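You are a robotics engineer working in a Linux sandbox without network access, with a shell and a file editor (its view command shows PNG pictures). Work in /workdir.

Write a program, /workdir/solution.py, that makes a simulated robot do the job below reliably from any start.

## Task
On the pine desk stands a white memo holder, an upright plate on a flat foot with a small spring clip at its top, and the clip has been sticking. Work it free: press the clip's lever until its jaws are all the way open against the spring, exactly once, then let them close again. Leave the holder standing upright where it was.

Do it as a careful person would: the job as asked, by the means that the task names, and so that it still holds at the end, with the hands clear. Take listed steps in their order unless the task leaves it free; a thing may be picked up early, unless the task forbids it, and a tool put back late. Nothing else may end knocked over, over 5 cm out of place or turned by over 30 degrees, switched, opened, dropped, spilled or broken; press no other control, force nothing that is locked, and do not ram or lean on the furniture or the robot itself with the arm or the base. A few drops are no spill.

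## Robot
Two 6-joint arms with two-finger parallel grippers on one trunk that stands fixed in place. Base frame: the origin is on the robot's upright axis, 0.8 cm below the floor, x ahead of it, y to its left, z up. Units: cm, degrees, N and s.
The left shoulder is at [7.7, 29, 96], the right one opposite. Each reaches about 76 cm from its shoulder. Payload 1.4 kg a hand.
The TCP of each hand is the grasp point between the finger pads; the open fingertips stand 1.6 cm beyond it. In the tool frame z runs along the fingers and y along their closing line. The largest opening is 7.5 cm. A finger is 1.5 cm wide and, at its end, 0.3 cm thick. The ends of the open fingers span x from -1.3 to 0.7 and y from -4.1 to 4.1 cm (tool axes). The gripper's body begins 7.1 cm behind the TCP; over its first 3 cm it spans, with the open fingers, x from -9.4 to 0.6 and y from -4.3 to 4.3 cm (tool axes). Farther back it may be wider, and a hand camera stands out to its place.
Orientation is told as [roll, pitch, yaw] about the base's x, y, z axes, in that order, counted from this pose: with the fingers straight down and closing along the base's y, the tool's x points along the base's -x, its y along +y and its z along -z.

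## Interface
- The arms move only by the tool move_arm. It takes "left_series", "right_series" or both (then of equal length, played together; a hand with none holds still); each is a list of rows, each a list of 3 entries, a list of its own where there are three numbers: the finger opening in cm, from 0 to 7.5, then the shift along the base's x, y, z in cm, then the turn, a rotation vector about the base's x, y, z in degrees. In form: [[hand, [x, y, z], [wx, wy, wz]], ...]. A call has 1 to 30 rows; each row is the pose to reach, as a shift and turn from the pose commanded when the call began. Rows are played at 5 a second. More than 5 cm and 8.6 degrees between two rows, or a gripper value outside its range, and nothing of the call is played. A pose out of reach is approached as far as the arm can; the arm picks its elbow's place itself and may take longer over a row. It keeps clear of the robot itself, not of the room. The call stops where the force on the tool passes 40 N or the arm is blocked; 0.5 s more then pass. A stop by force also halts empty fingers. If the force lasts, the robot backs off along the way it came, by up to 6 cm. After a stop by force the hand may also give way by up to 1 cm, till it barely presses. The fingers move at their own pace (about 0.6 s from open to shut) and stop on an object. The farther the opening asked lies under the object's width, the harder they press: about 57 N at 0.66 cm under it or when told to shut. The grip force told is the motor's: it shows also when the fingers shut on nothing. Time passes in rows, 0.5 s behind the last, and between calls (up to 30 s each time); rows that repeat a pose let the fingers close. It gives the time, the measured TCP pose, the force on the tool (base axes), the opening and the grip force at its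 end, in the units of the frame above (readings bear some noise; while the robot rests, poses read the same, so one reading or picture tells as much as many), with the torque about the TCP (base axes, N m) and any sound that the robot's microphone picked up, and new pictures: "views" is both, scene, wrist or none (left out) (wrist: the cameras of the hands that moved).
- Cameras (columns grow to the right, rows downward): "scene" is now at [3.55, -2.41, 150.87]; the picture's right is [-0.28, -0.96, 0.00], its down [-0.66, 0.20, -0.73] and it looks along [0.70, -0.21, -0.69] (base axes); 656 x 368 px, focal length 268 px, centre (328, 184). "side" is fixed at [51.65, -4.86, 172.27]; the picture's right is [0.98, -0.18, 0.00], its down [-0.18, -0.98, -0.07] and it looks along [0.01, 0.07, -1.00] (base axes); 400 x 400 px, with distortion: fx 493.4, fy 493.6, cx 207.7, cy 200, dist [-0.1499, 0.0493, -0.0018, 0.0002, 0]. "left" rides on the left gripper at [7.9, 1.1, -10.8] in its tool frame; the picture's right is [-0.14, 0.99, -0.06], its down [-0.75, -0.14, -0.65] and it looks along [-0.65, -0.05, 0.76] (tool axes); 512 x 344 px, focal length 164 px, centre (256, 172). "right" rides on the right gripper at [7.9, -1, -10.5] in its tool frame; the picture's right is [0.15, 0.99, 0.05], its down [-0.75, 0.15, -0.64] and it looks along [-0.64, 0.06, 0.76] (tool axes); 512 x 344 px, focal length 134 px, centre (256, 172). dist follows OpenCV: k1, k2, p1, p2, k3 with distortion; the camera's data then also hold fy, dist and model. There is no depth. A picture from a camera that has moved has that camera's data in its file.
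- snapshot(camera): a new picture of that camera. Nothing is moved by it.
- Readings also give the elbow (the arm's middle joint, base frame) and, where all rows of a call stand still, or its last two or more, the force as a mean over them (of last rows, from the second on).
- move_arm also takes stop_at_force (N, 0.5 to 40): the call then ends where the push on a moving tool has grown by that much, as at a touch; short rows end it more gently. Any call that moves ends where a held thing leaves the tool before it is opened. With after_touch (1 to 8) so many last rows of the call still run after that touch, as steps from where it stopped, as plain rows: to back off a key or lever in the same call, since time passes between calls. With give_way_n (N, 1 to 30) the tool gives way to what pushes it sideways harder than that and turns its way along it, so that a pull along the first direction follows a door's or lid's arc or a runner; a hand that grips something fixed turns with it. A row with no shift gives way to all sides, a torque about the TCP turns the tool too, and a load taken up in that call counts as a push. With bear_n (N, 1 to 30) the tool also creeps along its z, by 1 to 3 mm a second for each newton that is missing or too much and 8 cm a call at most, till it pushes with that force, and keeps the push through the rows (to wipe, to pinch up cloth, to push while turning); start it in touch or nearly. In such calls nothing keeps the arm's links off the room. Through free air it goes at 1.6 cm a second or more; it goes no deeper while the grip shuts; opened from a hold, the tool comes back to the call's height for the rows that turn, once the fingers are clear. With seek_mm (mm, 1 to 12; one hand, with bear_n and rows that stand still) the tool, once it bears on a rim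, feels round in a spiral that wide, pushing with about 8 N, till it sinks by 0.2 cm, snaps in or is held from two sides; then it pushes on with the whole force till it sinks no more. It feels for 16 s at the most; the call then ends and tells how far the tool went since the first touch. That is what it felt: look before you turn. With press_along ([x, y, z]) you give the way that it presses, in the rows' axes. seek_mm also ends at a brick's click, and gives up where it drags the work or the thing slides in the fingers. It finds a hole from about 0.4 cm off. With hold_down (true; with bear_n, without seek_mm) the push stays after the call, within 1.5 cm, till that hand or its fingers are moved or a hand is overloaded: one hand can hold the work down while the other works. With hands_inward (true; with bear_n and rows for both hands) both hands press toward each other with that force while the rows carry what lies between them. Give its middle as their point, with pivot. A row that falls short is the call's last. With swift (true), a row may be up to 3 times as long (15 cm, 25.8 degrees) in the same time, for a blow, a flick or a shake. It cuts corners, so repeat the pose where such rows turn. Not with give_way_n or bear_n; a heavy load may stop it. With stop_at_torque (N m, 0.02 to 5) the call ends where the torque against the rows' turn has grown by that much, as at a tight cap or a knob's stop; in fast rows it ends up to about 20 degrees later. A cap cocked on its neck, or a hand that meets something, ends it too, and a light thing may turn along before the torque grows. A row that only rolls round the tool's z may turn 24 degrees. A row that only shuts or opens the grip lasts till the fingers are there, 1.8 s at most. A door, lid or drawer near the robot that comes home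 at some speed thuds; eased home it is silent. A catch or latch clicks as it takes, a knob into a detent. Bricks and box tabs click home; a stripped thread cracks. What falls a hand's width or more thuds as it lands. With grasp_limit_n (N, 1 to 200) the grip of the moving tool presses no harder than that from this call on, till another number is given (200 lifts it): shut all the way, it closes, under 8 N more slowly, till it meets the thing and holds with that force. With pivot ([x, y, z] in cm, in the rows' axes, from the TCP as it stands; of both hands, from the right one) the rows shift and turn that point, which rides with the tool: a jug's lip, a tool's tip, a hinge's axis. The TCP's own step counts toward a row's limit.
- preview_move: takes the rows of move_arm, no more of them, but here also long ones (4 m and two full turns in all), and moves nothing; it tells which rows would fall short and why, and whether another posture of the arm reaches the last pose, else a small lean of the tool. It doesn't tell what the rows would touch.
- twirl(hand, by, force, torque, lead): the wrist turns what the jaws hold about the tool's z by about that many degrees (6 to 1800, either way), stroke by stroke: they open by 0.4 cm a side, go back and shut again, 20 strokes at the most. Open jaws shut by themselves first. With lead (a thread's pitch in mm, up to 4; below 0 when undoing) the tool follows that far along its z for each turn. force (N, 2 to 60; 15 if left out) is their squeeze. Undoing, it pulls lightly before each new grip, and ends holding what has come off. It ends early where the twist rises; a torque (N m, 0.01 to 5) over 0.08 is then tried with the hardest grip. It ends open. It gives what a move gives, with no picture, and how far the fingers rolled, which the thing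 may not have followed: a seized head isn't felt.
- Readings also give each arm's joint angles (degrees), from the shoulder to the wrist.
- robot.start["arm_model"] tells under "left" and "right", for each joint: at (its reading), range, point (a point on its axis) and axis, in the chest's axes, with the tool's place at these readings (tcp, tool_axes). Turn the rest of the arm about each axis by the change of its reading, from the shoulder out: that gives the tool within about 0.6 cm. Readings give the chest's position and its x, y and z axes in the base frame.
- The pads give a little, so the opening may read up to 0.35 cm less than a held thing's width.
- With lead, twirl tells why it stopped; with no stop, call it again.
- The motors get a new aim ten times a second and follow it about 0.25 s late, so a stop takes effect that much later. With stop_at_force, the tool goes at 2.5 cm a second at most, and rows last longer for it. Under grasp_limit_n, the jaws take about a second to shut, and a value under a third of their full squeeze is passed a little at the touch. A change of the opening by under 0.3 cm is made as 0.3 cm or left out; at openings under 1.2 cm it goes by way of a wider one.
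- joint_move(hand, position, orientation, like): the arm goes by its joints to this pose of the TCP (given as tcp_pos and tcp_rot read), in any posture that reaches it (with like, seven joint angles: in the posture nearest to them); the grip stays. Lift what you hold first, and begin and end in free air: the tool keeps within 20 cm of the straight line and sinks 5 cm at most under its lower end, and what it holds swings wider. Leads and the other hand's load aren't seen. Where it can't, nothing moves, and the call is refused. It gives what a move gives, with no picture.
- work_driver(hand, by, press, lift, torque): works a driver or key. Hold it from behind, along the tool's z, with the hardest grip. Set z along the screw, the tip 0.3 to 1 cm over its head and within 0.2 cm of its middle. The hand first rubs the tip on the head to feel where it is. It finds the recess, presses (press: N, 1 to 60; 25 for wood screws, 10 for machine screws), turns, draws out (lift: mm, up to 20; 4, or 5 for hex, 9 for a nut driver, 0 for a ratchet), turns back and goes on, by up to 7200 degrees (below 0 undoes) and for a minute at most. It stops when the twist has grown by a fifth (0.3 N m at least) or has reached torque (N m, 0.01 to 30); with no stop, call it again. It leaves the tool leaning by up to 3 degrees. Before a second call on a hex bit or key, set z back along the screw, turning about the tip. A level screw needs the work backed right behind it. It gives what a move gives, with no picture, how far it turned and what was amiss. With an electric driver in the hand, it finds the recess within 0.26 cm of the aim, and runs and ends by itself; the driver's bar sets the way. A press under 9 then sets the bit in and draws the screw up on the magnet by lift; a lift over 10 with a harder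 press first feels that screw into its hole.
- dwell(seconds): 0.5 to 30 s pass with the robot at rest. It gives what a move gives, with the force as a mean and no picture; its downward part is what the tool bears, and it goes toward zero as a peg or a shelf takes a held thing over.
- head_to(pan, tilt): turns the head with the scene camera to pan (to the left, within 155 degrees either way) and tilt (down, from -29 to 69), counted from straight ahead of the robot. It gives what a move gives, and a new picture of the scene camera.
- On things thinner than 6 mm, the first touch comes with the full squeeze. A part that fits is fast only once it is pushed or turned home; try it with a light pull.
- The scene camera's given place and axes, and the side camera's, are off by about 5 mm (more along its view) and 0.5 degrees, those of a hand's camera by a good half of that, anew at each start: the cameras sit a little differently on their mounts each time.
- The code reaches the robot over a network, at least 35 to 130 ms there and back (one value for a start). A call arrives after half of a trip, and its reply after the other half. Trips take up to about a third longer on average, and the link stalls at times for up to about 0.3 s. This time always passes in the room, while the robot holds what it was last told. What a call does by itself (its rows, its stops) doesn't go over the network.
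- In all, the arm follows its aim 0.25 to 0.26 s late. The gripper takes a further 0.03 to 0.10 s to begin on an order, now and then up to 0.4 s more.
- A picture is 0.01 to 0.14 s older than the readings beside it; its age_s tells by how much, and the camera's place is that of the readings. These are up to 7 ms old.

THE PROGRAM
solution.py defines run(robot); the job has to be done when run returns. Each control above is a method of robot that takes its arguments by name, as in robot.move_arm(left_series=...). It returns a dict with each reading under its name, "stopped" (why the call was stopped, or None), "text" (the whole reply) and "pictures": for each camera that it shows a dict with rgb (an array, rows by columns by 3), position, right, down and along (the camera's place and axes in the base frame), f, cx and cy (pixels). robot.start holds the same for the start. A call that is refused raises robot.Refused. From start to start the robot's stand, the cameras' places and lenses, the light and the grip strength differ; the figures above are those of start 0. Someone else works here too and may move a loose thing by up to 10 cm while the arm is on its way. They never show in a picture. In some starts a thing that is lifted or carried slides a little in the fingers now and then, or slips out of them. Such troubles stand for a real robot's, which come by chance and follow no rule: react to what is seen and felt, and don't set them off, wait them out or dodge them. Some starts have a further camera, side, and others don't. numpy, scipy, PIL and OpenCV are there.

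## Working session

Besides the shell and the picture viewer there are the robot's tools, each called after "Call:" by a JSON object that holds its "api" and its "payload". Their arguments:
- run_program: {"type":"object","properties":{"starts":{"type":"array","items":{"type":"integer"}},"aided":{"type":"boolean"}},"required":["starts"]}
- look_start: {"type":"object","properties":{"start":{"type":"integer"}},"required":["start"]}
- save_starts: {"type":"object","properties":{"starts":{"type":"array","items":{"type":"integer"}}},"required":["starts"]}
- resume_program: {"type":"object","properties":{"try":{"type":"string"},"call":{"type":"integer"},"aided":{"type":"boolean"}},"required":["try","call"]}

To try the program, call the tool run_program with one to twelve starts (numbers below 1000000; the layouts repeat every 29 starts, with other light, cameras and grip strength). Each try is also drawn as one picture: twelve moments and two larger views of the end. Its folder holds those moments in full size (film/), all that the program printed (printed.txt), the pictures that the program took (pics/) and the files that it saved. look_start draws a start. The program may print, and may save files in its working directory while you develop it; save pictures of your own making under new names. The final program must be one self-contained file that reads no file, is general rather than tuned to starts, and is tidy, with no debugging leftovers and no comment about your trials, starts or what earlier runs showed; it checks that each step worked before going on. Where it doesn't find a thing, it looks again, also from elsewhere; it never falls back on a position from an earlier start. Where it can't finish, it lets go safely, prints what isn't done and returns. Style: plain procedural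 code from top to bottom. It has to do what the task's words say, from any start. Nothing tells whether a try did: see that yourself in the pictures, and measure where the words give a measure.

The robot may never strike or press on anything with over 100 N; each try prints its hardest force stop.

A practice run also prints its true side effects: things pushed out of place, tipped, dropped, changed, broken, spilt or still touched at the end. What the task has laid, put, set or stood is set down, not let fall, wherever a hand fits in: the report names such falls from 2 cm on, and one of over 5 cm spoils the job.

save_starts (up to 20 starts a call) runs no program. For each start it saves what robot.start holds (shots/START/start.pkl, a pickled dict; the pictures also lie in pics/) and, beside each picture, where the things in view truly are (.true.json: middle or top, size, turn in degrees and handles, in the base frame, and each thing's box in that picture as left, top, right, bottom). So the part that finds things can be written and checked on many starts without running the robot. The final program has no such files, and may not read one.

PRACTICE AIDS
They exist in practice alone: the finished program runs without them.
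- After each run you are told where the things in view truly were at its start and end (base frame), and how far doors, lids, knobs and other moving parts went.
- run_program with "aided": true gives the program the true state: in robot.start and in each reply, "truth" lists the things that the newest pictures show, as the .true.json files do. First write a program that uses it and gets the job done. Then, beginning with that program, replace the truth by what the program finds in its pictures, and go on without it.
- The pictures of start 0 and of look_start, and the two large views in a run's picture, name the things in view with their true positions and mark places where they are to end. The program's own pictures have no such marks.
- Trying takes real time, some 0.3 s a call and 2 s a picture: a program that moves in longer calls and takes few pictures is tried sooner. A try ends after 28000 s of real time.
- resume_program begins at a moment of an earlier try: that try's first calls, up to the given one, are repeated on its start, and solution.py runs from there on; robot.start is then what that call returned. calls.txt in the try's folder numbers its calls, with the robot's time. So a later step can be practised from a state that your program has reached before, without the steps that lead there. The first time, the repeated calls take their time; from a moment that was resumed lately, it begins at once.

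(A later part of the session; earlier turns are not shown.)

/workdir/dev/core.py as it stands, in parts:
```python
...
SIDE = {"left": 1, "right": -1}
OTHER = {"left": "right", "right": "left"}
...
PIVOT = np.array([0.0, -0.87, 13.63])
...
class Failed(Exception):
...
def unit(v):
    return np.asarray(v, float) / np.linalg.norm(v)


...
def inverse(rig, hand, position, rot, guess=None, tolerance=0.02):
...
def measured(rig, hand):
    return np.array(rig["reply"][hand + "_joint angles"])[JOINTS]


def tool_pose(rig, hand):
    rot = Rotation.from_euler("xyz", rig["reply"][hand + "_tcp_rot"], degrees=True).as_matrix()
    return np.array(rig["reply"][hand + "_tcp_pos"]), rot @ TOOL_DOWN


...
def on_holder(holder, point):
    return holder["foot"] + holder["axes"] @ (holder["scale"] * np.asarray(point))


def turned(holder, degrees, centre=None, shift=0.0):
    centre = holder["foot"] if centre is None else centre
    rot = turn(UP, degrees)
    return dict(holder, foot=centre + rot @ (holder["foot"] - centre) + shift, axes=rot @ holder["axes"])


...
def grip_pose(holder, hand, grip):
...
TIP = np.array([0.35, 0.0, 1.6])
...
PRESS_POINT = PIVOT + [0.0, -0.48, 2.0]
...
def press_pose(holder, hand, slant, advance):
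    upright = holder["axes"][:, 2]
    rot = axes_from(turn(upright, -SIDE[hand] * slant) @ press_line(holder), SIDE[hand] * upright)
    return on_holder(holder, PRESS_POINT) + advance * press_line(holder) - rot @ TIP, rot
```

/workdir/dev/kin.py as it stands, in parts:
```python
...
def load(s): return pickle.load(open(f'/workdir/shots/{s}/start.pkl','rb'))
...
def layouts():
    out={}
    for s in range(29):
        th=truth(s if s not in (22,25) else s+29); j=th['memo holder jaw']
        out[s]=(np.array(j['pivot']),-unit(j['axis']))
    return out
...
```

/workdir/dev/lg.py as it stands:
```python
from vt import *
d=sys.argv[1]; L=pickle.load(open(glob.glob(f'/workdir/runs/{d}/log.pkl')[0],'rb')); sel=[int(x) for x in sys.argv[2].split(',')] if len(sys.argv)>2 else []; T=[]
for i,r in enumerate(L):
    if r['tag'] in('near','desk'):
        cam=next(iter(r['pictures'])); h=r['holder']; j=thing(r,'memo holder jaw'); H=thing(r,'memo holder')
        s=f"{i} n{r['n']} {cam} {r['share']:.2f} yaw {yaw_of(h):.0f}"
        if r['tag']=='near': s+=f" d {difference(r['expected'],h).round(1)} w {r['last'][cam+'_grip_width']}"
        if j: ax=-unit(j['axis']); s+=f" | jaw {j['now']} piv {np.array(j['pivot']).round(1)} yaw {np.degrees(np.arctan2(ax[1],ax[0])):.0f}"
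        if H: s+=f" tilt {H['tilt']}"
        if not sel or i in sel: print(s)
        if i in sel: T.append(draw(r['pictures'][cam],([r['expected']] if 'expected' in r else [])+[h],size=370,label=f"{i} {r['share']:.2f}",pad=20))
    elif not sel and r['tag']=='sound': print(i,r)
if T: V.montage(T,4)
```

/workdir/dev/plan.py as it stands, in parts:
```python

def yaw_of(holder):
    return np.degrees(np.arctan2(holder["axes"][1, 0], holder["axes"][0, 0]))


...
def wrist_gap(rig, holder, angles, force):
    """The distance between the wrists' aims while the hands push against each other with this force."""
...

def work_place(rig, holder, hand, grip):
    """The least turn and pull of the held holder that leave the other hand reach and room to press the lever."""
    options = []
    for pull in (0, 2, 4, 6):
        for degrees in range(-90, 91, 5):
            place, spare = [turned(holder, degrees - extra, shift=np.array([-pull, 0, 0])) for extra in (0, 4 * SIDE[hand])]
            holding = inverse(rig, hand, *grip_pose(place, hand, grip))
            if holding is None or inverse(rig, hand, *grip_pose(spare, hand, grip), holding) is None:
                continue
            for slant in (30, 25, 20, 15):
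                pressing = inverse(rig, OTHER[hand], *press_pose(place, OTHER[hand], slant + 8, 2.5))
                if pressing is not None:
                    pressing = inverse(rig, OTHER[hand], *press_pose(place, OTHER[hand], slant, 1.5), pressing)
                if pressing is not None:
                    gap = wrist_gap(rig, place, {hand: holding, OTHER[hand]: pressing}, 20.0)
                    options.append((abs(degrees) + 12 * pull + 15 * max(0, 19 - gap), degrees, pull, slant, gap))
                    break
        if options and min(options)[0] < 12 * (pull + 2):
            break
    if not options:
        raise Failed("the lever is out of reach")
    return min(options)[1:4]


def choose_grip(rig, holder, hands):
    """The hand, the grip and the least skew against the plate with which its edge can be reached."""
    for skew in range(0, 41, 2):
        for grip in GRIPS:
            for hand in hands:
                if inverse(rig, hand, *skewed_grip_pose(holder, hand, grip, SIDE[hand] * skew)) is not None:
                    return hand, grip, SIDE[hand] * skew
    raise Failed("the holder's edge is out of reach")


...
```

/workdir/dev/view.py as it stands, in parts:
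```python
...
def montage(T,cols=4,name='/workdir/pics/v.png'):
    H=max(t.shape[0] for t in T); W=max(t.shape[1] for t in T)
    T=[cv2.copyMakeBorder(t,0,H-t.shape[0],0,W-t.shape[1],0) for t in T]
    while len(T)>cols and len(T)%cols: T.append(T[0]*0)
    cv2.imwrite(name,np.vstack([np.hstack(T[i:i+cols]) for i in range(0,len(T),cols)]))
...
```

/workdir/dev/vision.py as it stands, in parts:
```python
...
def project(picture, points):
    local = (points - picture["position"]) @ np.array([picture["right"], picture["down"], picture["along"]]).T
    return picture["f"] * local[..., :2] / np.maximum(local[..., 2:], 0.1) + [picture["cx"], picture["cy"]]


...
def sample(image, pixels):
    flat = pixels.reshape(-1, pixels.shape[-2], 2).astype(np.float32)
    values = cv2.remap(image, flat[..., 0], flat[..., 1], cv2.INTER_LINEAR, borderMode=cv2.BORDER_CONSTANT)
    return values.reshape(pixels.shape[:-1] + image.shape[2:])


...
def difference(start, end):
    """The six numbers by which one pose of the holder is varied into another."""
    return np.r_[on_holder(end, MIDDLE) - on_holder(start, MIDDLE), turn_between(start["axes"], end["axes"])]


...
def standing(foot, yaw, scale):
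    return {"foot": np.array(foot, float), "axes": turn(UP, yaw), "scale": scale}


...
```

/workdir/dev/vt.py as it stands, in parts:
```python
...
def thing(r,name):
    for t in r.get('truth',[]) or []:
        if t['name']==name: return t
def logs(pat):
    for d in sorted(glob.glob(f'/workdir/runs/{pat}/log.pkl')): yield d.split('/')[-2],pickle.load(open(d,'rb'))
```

```bash
cd /workdir/dev; cat > lg2.py <<'E'
from vt import *
np.set_printoptions(precision=1,floatmode='fixed',sign=' ')
d=sys.argv[1]; L=pickle.load(open(glob.glob(f'/workdir/runs/{d}/log.pkl')[0],'rb')); a,b=map(int,sys.argv[2].split('-')); hand=sys.argv[3]
for i,r in enumerate(L):
    if not a<=r['n']<=b: continue
    rig=dict(reply=r.get('last'))
    if r['tag']=='move': print(i,r['n'],'  q',measured(rig,hand),'lag',r['aim'][hand]-measured(rig,hand),tool_pose(rig,hand)[0])
    elif r['tag']=='near':
        cam=next(iter(r['pictures'])); p,R=tool_pose(rig,cam); h=r['holder']
        print(i,r['n'],cam,round(r['share'],2),'tip',(p+R@TIP-on_holder(h,PRESS_POINT))@h['axes'],'slant',round(np.degrees(np.arctan2(*(R[:,2]@h['axes'])[:2]))),'up',h['axes'][:,2]*57,'d',difference(r['expected'],h)[:3])
    elif r['tag']=='trace': print(r['a'][0],np.array(r['a'][1]) if len(r['a'])==2 else r['a'][1:])
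E
python lg2.py 020_start27 17-36 right; python lg.py 020_start27 | grep -v right | cut -c1-150; python lg2.py 020_start27 186-205 right
```

```text
16 17 right 0.81 tip [  0.4 -10.6   5.6] slant -31 up [  5.1   2.0  56.7] d [ 1.5  1.6 -4.3]
17 18   q [  15.7   60.4   77.2  -27.3   43.5 -101.3] lag [ 0.3  1.0 -0.7  0.6  0.4  0.3] [67.9 -3.1 88.2]
18 19 right 0.71 tip [-0.0 -2.8  0.3] slant -30 up [  4.7   2.4  56.8] d [-0.2 -0.2  0.6]
19 20   q [  16.3   63.3   71.3  -23.9   43.9 -101.9] lag [ 0.2  0.9 -0.9  1.0  0.2 -0.5] [68.9 -2.2 88.0]
20 21 right 0.73 tip [-0.4 -1.1 -0.1] slant -30 up [  4.5   2.6  56.8] d [-0.1 -0.3  0.3]
21 22   q [  16.3   64.0   69.2  -21.8   44.1 -102.3] lag [ 0.2  0.6 -0.3  0.2  0.5 -0.4] [69.3 -2.1 88.1]
22 23 right 0.74 tip [-0.2 -0.5 -0.1] slant -31 up [  4.3   2.6  56.8] d [-0.1 -0.1  0.1]
23 24   q [  16.3   64.2   69.0  -21.7   44.1 -102.2] lag [ 0.2  0.5 -0.1  0.1  0.5  0.1] [69.3 -2.2 87.8]
24 25   q [  16.5   64.8   68.0  -21.4   44.7 -102.1] lag [ 0.3  0.9 -0.7 -0.6  0.8  0.2] [69.6 -2.0 87.8]
25 26 right 0.76 tip [-0.2 -0.3 -0.4] slant -30 up [  4.3   2.6  56.8] d [ 0.1  0.0  0.1]
1 [-0.1 -0.5 -7.4]
27 27   q [  16.5   65.1   67.3  -21.1   44.8 -102.0] lag [ 0.5  1.3 -1.0 -0.6  1.3  0.1] [69.7 -1.9 87.8]
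28 28 right 0.75 tip [-0.2 -0.3 -0.4] slant -30 up [  4.4   2.7  56.8] d [ 0.0  0.0  0.0]
3 [-0.1 -0.4 -4.3]
30 29   q [  16.6   65.7   66.3  -21.1   44.9 -102.0] lag [ 0.6  1.3 -1.0 -0.3  1.7  0.2] [69.9 -1.8 87.8]
31 30 right 0.75 tip [-0.2 -0.1 -0.4] slant -30 up [  4.7   2.8  56.7] d [ 0.0  0.1  0.0]
5 [-0.1 -0.5  1.1]
33 32   q [  16.7   66.5   65.0  -20.8   44.4 -102.0] lag [ 0.7  1.2 -0.7 -0.2  2.8  0.2] [70.1 -1.6 87.8]
34 33 right 0.74 tip [-0.3  0.1 -0.4] slant -30 up [  4.4   2.8  56.8] d [ 0.1  0.1  0.1]
7 [-0.1 -0.5  7.6]
36 35   q [  16.7   66.9   64.3  -20.8   44.5 -101.9] lag [ 1.1  1.8 -1.6  0.3  3.6  0.2] [70.3 -1.5 87.8]
37 36 right 0.73 tip [-0.2  0.1 -0.4] slant -30 up [  4.5   2.8  56.8] d [ 0.1  0.2 -0.1]
10 [-0.1 -0.4  8.3]
1 n2 scene 0.93 yaw 9 | jaw -0.0 piv [72.1 -2.4 88.4] yaw 9
3 n4 left 0.93 yaw 10 d [ 0.1  0.2  0.7  0.1 -0.8  1.2] w 7.5 | jaw -0.0 piv [72.1 -2.4 88.4] yaw 9 tilt 0
5 n6 left 0.95 yaw 9 d [-0.   0.3 -0.1 -0.9  0.2 -1. ] w 7.5 | jaw -0.0 piv [72.1 -2.4 88.4] yaw 9 tilt 0
7 n8 left 0.81 yaw 9 d [-0.  -0.2 -0.1  0.8 -0.3 -0.1] w 7.5 | jaw -0.0 piv [72.1 -2.4 88.4] yaw 9 tilt 0
10 n11 left 0.94 yaw 9 d [ 0.2  0.2  0.1 -0.2  0.   0.4] w 0.32 | jaw -0.0 piv [72.  -2.2 88.4] yaw 8 tilt 0
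14 n14 left 1.00 yaw -55 d [-0.1  0.2  0.1  0.2 -0.2  0.4] w 0.32 | jaw -0.0 piv [69.7 -1.1 88.4] yaw -56 tilt 1
59 n58 left 0.94 yaw -58 d [-0.   0.  -0.   0.3 -0.2  0.1] w 0.32 | jaw -0.0 piv [69.  -1.3 88.5] yaw -59 tilt 2
61 n60 left 0.95 yaw 5 d [ 0.2  0.1 -0.  -0.6  0.  -0.3] w 0.32 | jaw -0.0 piv [71.4 -2.2 88.4] yaw 5 tilt 1
63 n62 left 0.95 yaw 5 d [-0.   0.   0.  -0.1 -0.  -0. ] w 0.32 | jaw -0.0 piv [71.4 -2.2 88.4] yaw 5 tilt 1
65 n64 left 0.97 yaw 5 d [-0.  0.  0. -0. -0. -0.] w 0.32 | jaw -0.0 piv [71.4 -2.2 88.4] yaw 5 tilt 1
72 n71 scene 0.91 yaw 7 | jaw -0.0 piv [71.6 -2.3 88.4] yaw 5
74 n73 left 0.96 yaw 7 d [ 0.4  0.1  0.4 -0.1 -0.9 -0.2] w 7.5 | jaw -0.0 piv [71.6 -2.3 88.4] yaw 5 tilt 0
76 n75 left 0.96 yaw 5 d [-0.1  0.4  0.1 -0.8  0.1 -1.3] w 7.5 | jaw -0.0 piv [71.6 -2.3 88.4] yaw 5 tilt 0
80 n79 left 0.77 yaw 6 d [-0.  -0.1 -0.1  0.4 -0.1  0.9] w 7.5 | jaw -0.0 piv [71.6 -2.3 88.4] yaw 5 tilt 0
84 n83 left 0.86 yaw 6 d [ 0.1  0.   0.   0.1 -0.1 -0. ] w 7.5 | jaw -0.0 piv [71.6 -2.3 88.4] yaw 5 tilt 0
88 n87 left 0.84 yaw 6 d [-0.1 -0.4  0.1 -0.1  0.1 -0.3] w 7.5 | jaw -0.0 piv [71.6 -2.3 88.4] yaw 5 tilt 0
92 n91 left 0.91 yaw 6 d [0.1 0.2 0.1 0.6 0.3 0.5] w 7.5 | jaw -0.0 piv [71.6 -2.3 88.4] yaw 5 tilt 0
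96 n95 scene 0.91 yaw 7 | jaw -0.0 piv [71.6 -2.3 88.4] yaw 5
98 n97 left 0.98 yaw 7 d [ 0.3  0.1  0.5 -0.2 -1.3 -0.1] w 7.5 | jaw -0.0 piv [71.6 -2.3 88.4] yaw 5 tilt 0
100 n99 left 0.99 yaw 5 d [ 0.2  0.4  0.  -0.4  0.4 -1.5] w 7.5 | jaw -0.0 piv [71.6 -2.3 88.4] yaw 5 tilt 0
104 n103 left 0.78 yaw 6 d [-0.2 -0.1 -0.1  0.2 -0.1  1. ] w 7.5 | jaw -0.0 piv [71.6 -2.3 88.4] yaw 5 tilt 0
107 n106 left 0.90 yaw 6 d [ 0.1 -0.   0.   0.1  0.  -0.4] w 0.32 | jaw -0.0 piv [71.6 -2.4 88.4] yaw 5 tilt 0
110 n108 left 0.98 yaw -47 d [-0.1  0.1  0.   0.3 -0.8  0.4] w 0.32 | jaw -0.0 piv [72.6 -0.5 88.5] yaw -48 tilt 2
212 n202 left 0.96 yaw -47 d [ 0.1 -0.   0.  -0.1 -0.1  0.1] w 0.32 | jaw -0.0 piv [72.7 -0.4 88.4] yaw -48 tilt 1
214 n204 left 0.89 yaw 9 d [ 0.2  0.  -0.1 -0.4 -0.2 -0.6] w 0.32 | jaw -0.0 piv [71.8 -1.  88.4] yaw 9 tilt 1
216 n206 left 0.92 yaw 10 d [ 0.  -0.  -0.   0.3 -0.1  0.1] w 0.32 | jaw -0.0 piv [71.7 -1.  88.4] yaw 9 tilt 1
218 n208 left 0.91 yaw 10 d [-0.   0.   0.  -0.1  0.  -0.1] w 0.32 | jaw -0.0 piv [71.7 -1.  88.4] yaw 9 tilt 1
225 n215 scene 0.91 yaw 9 | jaw -0.0 piv [71.8 -0.9 88.4] yaw 9
195 186   q [  15.3   68.6   56.6  -13.3   43.1 -102.9] lag [-0.6 -0.9 -0.4  0.4 -2.1 -0.5] [71.8 -2.5 89.1]
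196 187 right 0.78 tip [-0.0 -1.4  0.7] slant -23 up [  4.8   2.7  56.7] d [ 0.2 -0.1 -0.2]
197 188   q [  15.1   68.6   58.0  -15.0   42.3 -103.1] lag [-0.6  1.0 -0.4  0.6 -2.1 -0.6] [71.5 -2.6 88.7]
198 189 right 0.77 tip [-0.1 -1.7  0.3] slant -24 up [  5.0   2.6  56.7] d [ 0.0  0.1 -0.1]
199 190   q [  15.9   71.3   53.6  -12.7   44.5 -102.9] lag [-0.2  1.1 -1.2  0.9 -1.7  0.1] [72.2 -2.0 87.9]
200 191   q [  15.6   71.7   52.8  -12.1   43.2 -102.8] lag [-0.4  0.8 -1.2  0.6 -2.4 -0.3] [72.2 -2.0 88.0]
201 192   q [  15.5   71.6   52.9  -12.6   42.7 -102.7] lag [-0.4 -1.0 -1.1  0.0 -2.6 -0.5] [72.2 -1.9 88.2]
202 193 right 0.79 tip [-0.0 -0.6 -0.6] slant -24 up [  4.8   3.0  56.7] d [-0.1 -0.0  0.5]
203 194   q [  15.8   71.6   53.0  -12.7   43.6 -103.1] lag [-0.1  0.8 -1.2  0.3 -0.6 -0.1] [72.2 -1.8 88.1]
204 195   q [  16.0   72.4   50.6  -10.4   44.3 -103.1] lag [ 0.3  0.9 -1.9  0.3 -0.6 -0.6] [72.5 -1.7 88.1]
205 196 right 0.81 tip [-0.1 -0.5 -0.5] slant -22 up [  4.9   3.1  56.7] d [ 0.2  0.1 -0.1]
1 [  0.1  -0.6 -12.4]
207 197   q [  15.0   70.2   58.2  -14.8   42.3 -103.5] lag [-0.5 -0.6 -0.6  0.4 -2.1 -0.2] [71.3 -2.8 86.7]
208 198 right 0.81 tip [-0.2 -1.9 -2.0] slant -24 up [  4.8   3.1  56.7] d [ 0.4 -0.1 -0.3]
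209 199   q [   9.0   53.7   80.6  -21.9   29.2 -108.9] lag [-0.5 -0.7 -0.2  1.0 -2.2 -1.4] [66.5 -7.8 92.9]
210 200   q [   6.0   46.2   82.7  -15.3   26.2 -111.6] lag [-0.5 -0.5 -0.8  2.7 -2.0 -1.5] [ 65.7 -10.5  97.7]
211 201   q [  0.6 -16.3 120.4  32.6  76.0 -14.4] lag [-0.6 -1.7  1.6 -0.6  0.0  0.4] [ 39.0 -26.7 101.0]
212 202 left 0.96 tip [-2.4  0.9 -6.6] slant 95 up [-0.0  0.7 57.0] d [ 0.1 -0.0  0.0]
213 203   q [  0.6 -16.3 120.4  32.6  76.0 -14.4] lag [-0.6 -1.7  1.6 -0.6  0.0  0.4] [ 39.0 -26.7 101.0]
214 204 left 0.89 tip [-2.6  0.9 -6.5] slant 94 up [-1.3  0.2 57.0] d [ 0.2  0.0 -0.1]
215 205   q [  0.6 -16.3 120.4  32.6  76.0 -14.4] lag [-0.6 -1.7  1.6 -0.6  0.0  0.4] [ 39.0 -26.7 101.0]
```

```bash
cd /workdir/dev; cat > vt10.py <<'E'
from vt import *
print(kin.load(0)['arm_model']['right']['range'],kin.load(0)['arm_model']['left']['range'])
def fo(shots):
    z = np.arange(-5.0, 1.6, 0.15)
    half = np.interp(z, [-5.2, -2.5, -1.3, 0.0, 1.6], [1.95, 1.0, 0.6, 0.42, 0.2])
    best=np.zeros(3)
    pic,position,rot,_=shots[0]
    ray=unit(TIP - (pic["position"] - position) @ rot); across=unit(np.cross([0,1,0],ray)); B=np.array([across,[0,1,0],ray])
    for span in (1.0,0.2):
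        steps=np.linspace(-span,span,21); offsets=best+np.array(list(itertools.product(steps,steps,1.5*steps)))@B; scores=0
        for pic,position,rot,opening in shots:
            rims = np.array([np.concatenate([np.column_stack([0.54 - 0.12 * z, side * (opening/2+half + margin), z]) for side in (-1, 1)]) for margin in (-0.12, 0.12)])
            pixels = project(pic, position + (rims[:, None] + offsets[:, None]) @ rot.T)
            inner, outer = sample(np.log(pic['rgb'].astype(np.float32).mean(axis=2) + 10), pixels)
            scores = scores + np.tanh((outer - inner) / 0.5).clip(-0.2).mean(axis=1)
        best=offsets[np.argmax(scores)]
    return best@np.linalg.inv(B),scores.max()/len(shots)
for name,L in list(logs('018_start[14]*'))+list(logs('020*')):
    n=int(name.split('start')[1]); st=kin.load(n); N=[r for r in L if r['tag']=='near']; A=next(iter(N[0]['pictures'])); B=OTHER[A]
    Bs=[r for r in N if B in r['pictures']]; sh=lambda r:(r['pictures'][B],*tool_pose(dict(reply=r['last']),B),0.0)
    op=(st['pictures'][B],*tool_pose(dict(reply=st),B),st[B+'_grip_width']); t=time.time()
    H=[thing(r,'memo holder') for r in N if thing(r,'memo holder')][0]
    print(name,B,*fo([op,sh(Bs[0])]),*fo([op,sh(Bs[1])]),'scale err %.1f'%(100*(N[0]['holder']['scale']/(H['size'][2]/14.09)-1)),round(time.time()-t,1))
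E
python vt10.py
```

```text
[[-148.0, 173.0], [-88.0, 118.0], [0.0, 0.0], [2.0, 175.0], [-88.0, 88.0], [2.0, 178.0], [-118.0, 118.0]] [[-148.0, 173.0], [-88.0, 118.0], [0.0, 0.0], [2.0, 175.0], [-88.0, 88.0], [2.0, 178.0], [-118.0, 118.0]]
018_start17 left [ 0.24 -0.24 -1.26] 0.4971136 [ 0.24 -0.2  -1.14] 0.36778522 scale err 1.4 0.9
018_start41 left [ 0.28 -0.1   0.36] 0.2915125 [ 0.02 -0.26 -1.02] 0.2719656 scale err 0.0 0.7
020_start0 right [ 0.32  0.02 -0.72] 0.7132165 [ 0.32  0.06 -0.75] 0.47065905 scale err 1.2 0.8
020_start27 right [ 0.1  -0.   -0.36] 0.83101565 [ 0.14 -0.   -0.15] 0.5725399 scale err 2.0 0.7
020_start30 right [-0.28 -0.22 -0.3 ] 0.6560212 [-0.28 -0.22 -0.3 ] 0.42678285 scale err 0.6 0.7
020_start43 right [ 0.06 -0.06 -0.81] 0.70008886 [ 0.02 -0.04 -1.02] 0.5034323 scale err 1.0 0.7
020_start5 right [-0.24 -0.08 -1.05] 0.6811342 [-0.3  -0.06 -1.29] 0.4856825 scale err 3.0 0.7
```

```bash
cd /workdir/dev; cat > vt11.py <<'E'
from vt import *
T=[]
for n,B in ((0,'right'),(27,'right'),(5,'right'),(17,'left')):
    st=kin.load(n); pic=st['pictures'][B]; p,R=tool_pose(dict(reply=st),B)
    Y,Z=np.meshgrid(np.arange(-7,7,0.02),np.arange(2.6,-5.4,-0.02)); X=0.35+(1.6-Z)*0.12
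    im=(255*(sample(pic['rgb'][...,::-1].astype('f4'),project(pic,p+np.dstack([X,Y,Z])@R.T))/255.)**0.6).astype('u1')
    for z in np.arange(-5,1.7,0.2):
        for s in (-1,1): cv2.circle(im,(int(350+50*s*(3.75+np.interp(z, [-5.2, -2.5, -1.3, 0.0, 1.6], [1.95, 1.0, 0.6, 0.42, 0.2]))),int((2.6-z)*50)),2,(0,255,0),-1)
    T.append(im)
V.montage(T,2)
E
python vt11.py
```

```text
(no output)
```

View /workdir/pics/v.png

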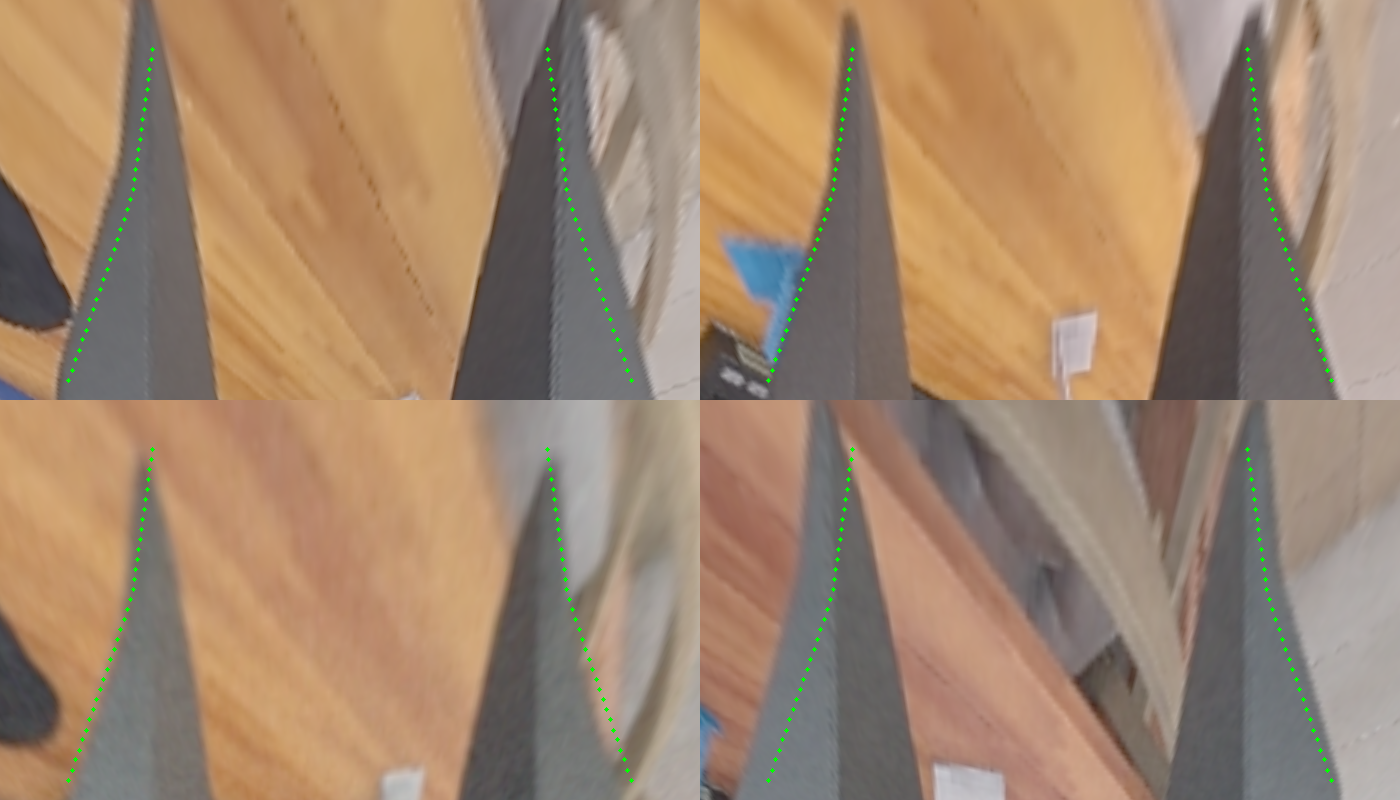

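```bash
cd /workdir/dev; python - <<'E'
from vt import *
L=pickle.load(open('/workdir/runs/020_start27/log.pkl','rb')); st=kin.load(27)
r=[e for e in L if e['tag']=='near' and 'right' in e['pictures'] and e['n']>108][0]
rig=dict(reply=r['last'],model=st['arm_model'],chest=np.array(st['chest position']))
print(r['n'],r['holder']['foot'],yaw_of(r['holder']),r['expected']['foot'],yaw_of(r['expected']))
for s in (38,30,27,24):
    print(s,inverse(rig,'right',*press_pose(r['holder'],'right',s,1.8),measured(rig,'right')),inverse(rig,'right',*press_pose(r['expected'],'right',s,1.8),measured(rig,'right')))
E
python lg2.py 020_start27 108-125 right
```

```text
111 [73.4   0.79 71.51] -48.88655437332206 [72.98 -0.84 75.48] -46.63687558756477
38 None None
30 None [  13.33   76.97   38.86   -5.81   31.46 -106.85]
27 None [  14.02   73.85   45.74  -11.39   34.96 -104.68]
24 [  16.55   89.85   18.28    2.68   42.14 -100.51] [  14.75   71.62   50.74  -15.61   38.53 -102.85]
110 108 left 0.98 tip [-2.3  0.9 -6.5] slant 95 up [  0.5   0.2  57.0] d [-0.1  0.1  0.0]
111 110   q [   8.7   52.1   82.0  -22.4   28.4 -109.4] lag [-0.2  0.9 -1.6  1.5 -1.4 -0.9] [66.1 -8.0 93.8]
112 111 right 0.81 tip [  0.2 -10.5   5.3] slant -30 up [  6.2   1.4  56.6] d [ 1.1  1.8 -4.0]
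113 112   q [  14.8   67.4   60.6  -16.1   41.7 -102.0] lag [-0.0  0.8 -0.8  0.6 -1.2  0.6] [71.0 -2.9 88.6]
114 113 right 0.78 tip [-0.1 -2.2  0.1] slant -23 up [  5.6   2.1  56.7] d [-0.3 -0.7  0.5]
115 114   q [  15.2   69.6   55.8  -13.7   41.7 -102.5] lag [-0.0  0.8 -0.5  0.6 -1.7 -0.2] [71.7 -2.2 88.7]
116 115 right 0.78 tip [-0.2 -1.1  0.1] slant -24 up [  5.5   2.4  56.7] d [-0.2 -0.2  0.3]
117 116   q [  15.5   70.2   54.5  -12.7   43.1 -102.6] lag [-0.0  1.0 -1.1  1.0 -1.5 -0.4] [72.0 -2.2 88.6]
118 117 right 0.83 tip [ 0.0 -0.7  0.1] slant -23 up [  5.4   2.2  56.7] d [ 0.0 -0.0 -0.1]
119 118   q [  15.5   70.6   53.4  -11.8   42.7 -102.5] lag [ 0.2  0.6  0.0  0.1 -1.1  0.1] [72.1 -2.0 88.7]
120 119   q [  15.6   72.8   49.1   -9.9   41.8 -102.6] lag [ 0.3  1.1 -0.4 -0.0 -1.2  0.4] [72.5 -1.6 88.7]
121 120 right 0.79 tip [-0.1 -0.5 -0.0] slant -24 up [  5.3   2.7  56.7] d [ 0.3  0.3  0.2]
1 [ 0.1 -0.1 -7.6]
123 121   q [  15.6   73.3   48.3   -9.9   42.0 -102.5] lag [ 0.7  1.5 -0.9  0.5 -1.0  0.3] [72.6 -1.5 88.7]
124 122 right 0.83 tip [-0.1 -0.3  0.1] slant -24 up [  5.0   2.7  56.7] d [ 0.1 -0.1 -0.0]
3 [ 0.0  0.0 -1.7]
126 123   q [  15.7   74.1   47.2   -9.9   42.0 -102.5] lag [ 1.0  1.6 -1.1  1.0 -0.6  0.4] [72.8 -1.4 88.6]
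127 124 right 0.78 tip [-0.1 -0.1 -0.0] slant -24 up [  5.0   2.9  56.7] d [ 0.1  0.0  0.1]
5 [ 0.1 -0.1  1.8]
```

```bash
cd /workdir/dev; python - <<'E'
p=open('plan.py').read()
a=p.index('def work_place'); b=p.index('def choose_grip')
p=p[:a]+'''def work_place(rig, holder, hand, grip):
    """The held holder, turned and pulled as little as leaves the other hand reach and room to press the lever."""
    options, other = [], OTHER[hand]
    for pull in (0, 2, 4, 6):
        for degrees in range(-90, 91, 5):
            place = turned(holder, degrees, shift=np.array([-pull, 0, 0]))
            holding = inverse(rig, hand, *grip_pose(turned(place, -4 * SIDE[hand]), hand, grip))
            if holding is None:
                continue
            holding = inverse(rig, hand, *grip_pose(place, hand, grip), holding, tolerance=np.inf)
            for slant in (30, 25, 20):
                pressing = inverse(rig, other, *press_pose(turned(place, 0, shift=READING_ERROR), other, slant, 1.0))
                if pressing is not None:
                    pressing = inverse(rig, other, *press_pose(place, other, slant, 1.0), pressing, tolerance=np.inf)
                    gap = wrist_gap(rig, place, {hand: holding, other: pressing}, 20.0)
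                    options.append((abs(degrees) + 8 * pull + 15 * max(0, WRIST_ROOM - gap), place, slant, (degrees, pull, slant, round(gap, 1))))
                    break
        if any(option[0] < 8 * (pull + 2) for option in options):
            break
    if not options:
        raise Failed("the lever is out of reach")
    return min(options, key=lambda option: option[0])[1:]


'''+p[b:]
p=p.replace('''def yaw_of''','''READING_ERROR = np.array([3.5, 0.0, -3.0])
WRIST_ROOM = 20.5


def yaw_of''',1)
open('plan.py','w').write(p)
E
cat > t6.py <<'E'
from vt import *
st=kin.load(0); rig=dict(model=st['arm_model'],chest=np.array(st['chest position']))
for s,(piv,ax) in kin.layouts().items():
    yaw=np.degrees(np.arctan2(ax[1],ax[0])); k=np.clip((piv[2]-75.1)/13.63,.92,1.07); h=standing([0,0,0],yaw,k); h['foot']=piv-k*h['axes']@PIVOT; t=time.time()
    hand,grip,skew=choose_grip(rig,h,SIDE); r=work_place(rig,h,hand,grip)
    print(s,piv[:2].round().astype(int),round(yaw),hand[0],int(grip[0]),skew,tuple(map(float,r[2])),round(time.time()-t,1),end=' | ' if s%2==0 else '\n')
E
python t6.py
```

```text
0 [64 -1] -49 l 25 0 (-5.0, 0.0, 30.0, 20.5) 0.4 | 1 [69  1] 7 l 25 0 (-65.0, 0.0, 30.0, 20.4) 1.7
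2 [66  1] -59 l 25 0 (0.0, 0.0, 30.0, 21.0) 0.4 | 3 [67 11] -78 l 10 0 (5.0, 0.0, 30.0, 27.2) 0.5
4 [70 10] 20 l 25 0 (-80.0, 0.0, 25.0, 21.5) 2.4 | 5 [69 -4] 10 l 25 0 (-70.0, 0.0, 30.0, 19.6) 1.9
6 [68  6] -64 l 25 0 (0.0, 0.0, 30.0, 22.4) 0.6 | 7 [65  2] -30 l 25 0 (-20.0, 0.0, 30.0, 20.4) 0.9
8 [68 14] -19 l 25 0 (-35.0, 0.0, 20.0, 20.7) 1.8 | 9 [69  3] -76 l 10 0 (5.0, 0.0, 30.0, 24.8) 0.5
10 [69 -4] -48 l 25 0 (-10.0, 0.0, 30.0, 19.3) 0.9 | 11 [65  9] 6 l 25 0 (-50.0, 0.0, 30.0, 20.7) 2.1
12 [69  2] -91 l 5 18 (20.0, 0.0, 30.0, 25.1) 1.6 | 13 [64  8] -41 l 25 0 (0.0, 0.0, 30.0, 20.5) 0.5
14 [75 -2] -65 l 5 12 (0.0, 4.0, 30.0, 22.6) 2.2 | 15 [64 11] -83 l 10 0 (5.0, 0.0, 30.0, 28.0) 0.5
16 [69 -9] -68 l 10 0 (5.0, 0.0, 30.0, 20.5) 0.5 | 17 [63 -3] -99 r 20 0 (-5.0, 0.0, 30.0, 24.5) 0.4
18 [65 13] -73 l 25 0 (5.0, 0.0, 30.0, 25.1) 0.5 | 19 [71  6] -8 l 25 0 (-50.0, 0.0, 30.0, 21.2) 2.1
20 [69 -7] -68 l 10 0 (5.0, 0.0, 30.0, 20.7) 0.5 | 21 [71 -3] -68 l 5 0 (5.0, 0.0, 30.0, 22.0) 0.5
22 [64 -3] 3 l 25 0 (-45.0, 0.0, 30.0, 20.2) 1.8 | 23 [69 14] 13 l 25 0 (-60.0, 2.0, 25.0, 20.6) 2.5
24 [72  7] -86 l 5 20 (20.0, 0.0, 25.0, 24.0) 2.0 | 25 [70 -9] -27 l 25 0 (-20.0, 0.0, 30.0, 17.4) 1.6
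26 [73 -4] -26 l 25 0 (-20.0, 2.0, 30.0, 17.6) 1.6 | 27 [72 -2] 9 l 25 0 (-65.0, 2.0, 30.0, 19.1) 1.8
28 [70 -2] -61 l 20 0 (0.0, 2.0, 30.0, 20.8) 0.9 | 
```

```bash
cd /workdir/dev; sed -i 's|15 \* max(0, WRIST_ROOM - gap)|30 * max(0, WRIST_ROOM - gap)|; s|WRIST_ROOM = 20.5|WRIST_ROOM = 20.0|' plan.py; python t6.py | tr '|' '\n' | awk '{n=NF; if ($(n-3)+0>0 || $(n-1)+0<20.2) print}'
```

```text
0 [64 -1] -49 l 25 0 (0.0, 0.0, 30.0, 20.0) 0.4 
 5 [69 -4] 10 l 25 0 (-70.0, 0.0, 30.0, 19.6) 1.8
 7 [65  2] -30 l 25 0 (-15.0, 0.0, 30.0, 20.0) 0.5
10 [69 -4] -48 l 25 0 (-15.0, 2.0, 30.0, 20.5) 0.9 
 11 [65  9] 6 l 25 0 (-45.0, 0.0, 30.0, 20.1) 1.5
14 [75 -2] -65 l 5 12 (0.0, 4.0, 30.0, 22.6) 2.2 
 23 [69 14] 13 l 25 0 (-60.0, 2.0, 25.0, 20.6) 2.6
 25 [70 -9] -27 l 25 0 (-20.0, 6.0, 30.0, 19.4) 1.7
26 [73 -4] -26 l 25 0 (-35.0, 6.0, 30.0, 20.1) 1.7 
 27 [72 -2] 9 l 25 0 (-70.0, 4.0, 30.0, 20.3) 1.8
28 [70 -2] -61 l 20 0 (0.0, 2.0, 30.0, 20.8) 0.9 awk: cmd. line:1: (FILENAME=- FNR=30) fatal: attempt to access field -3
```

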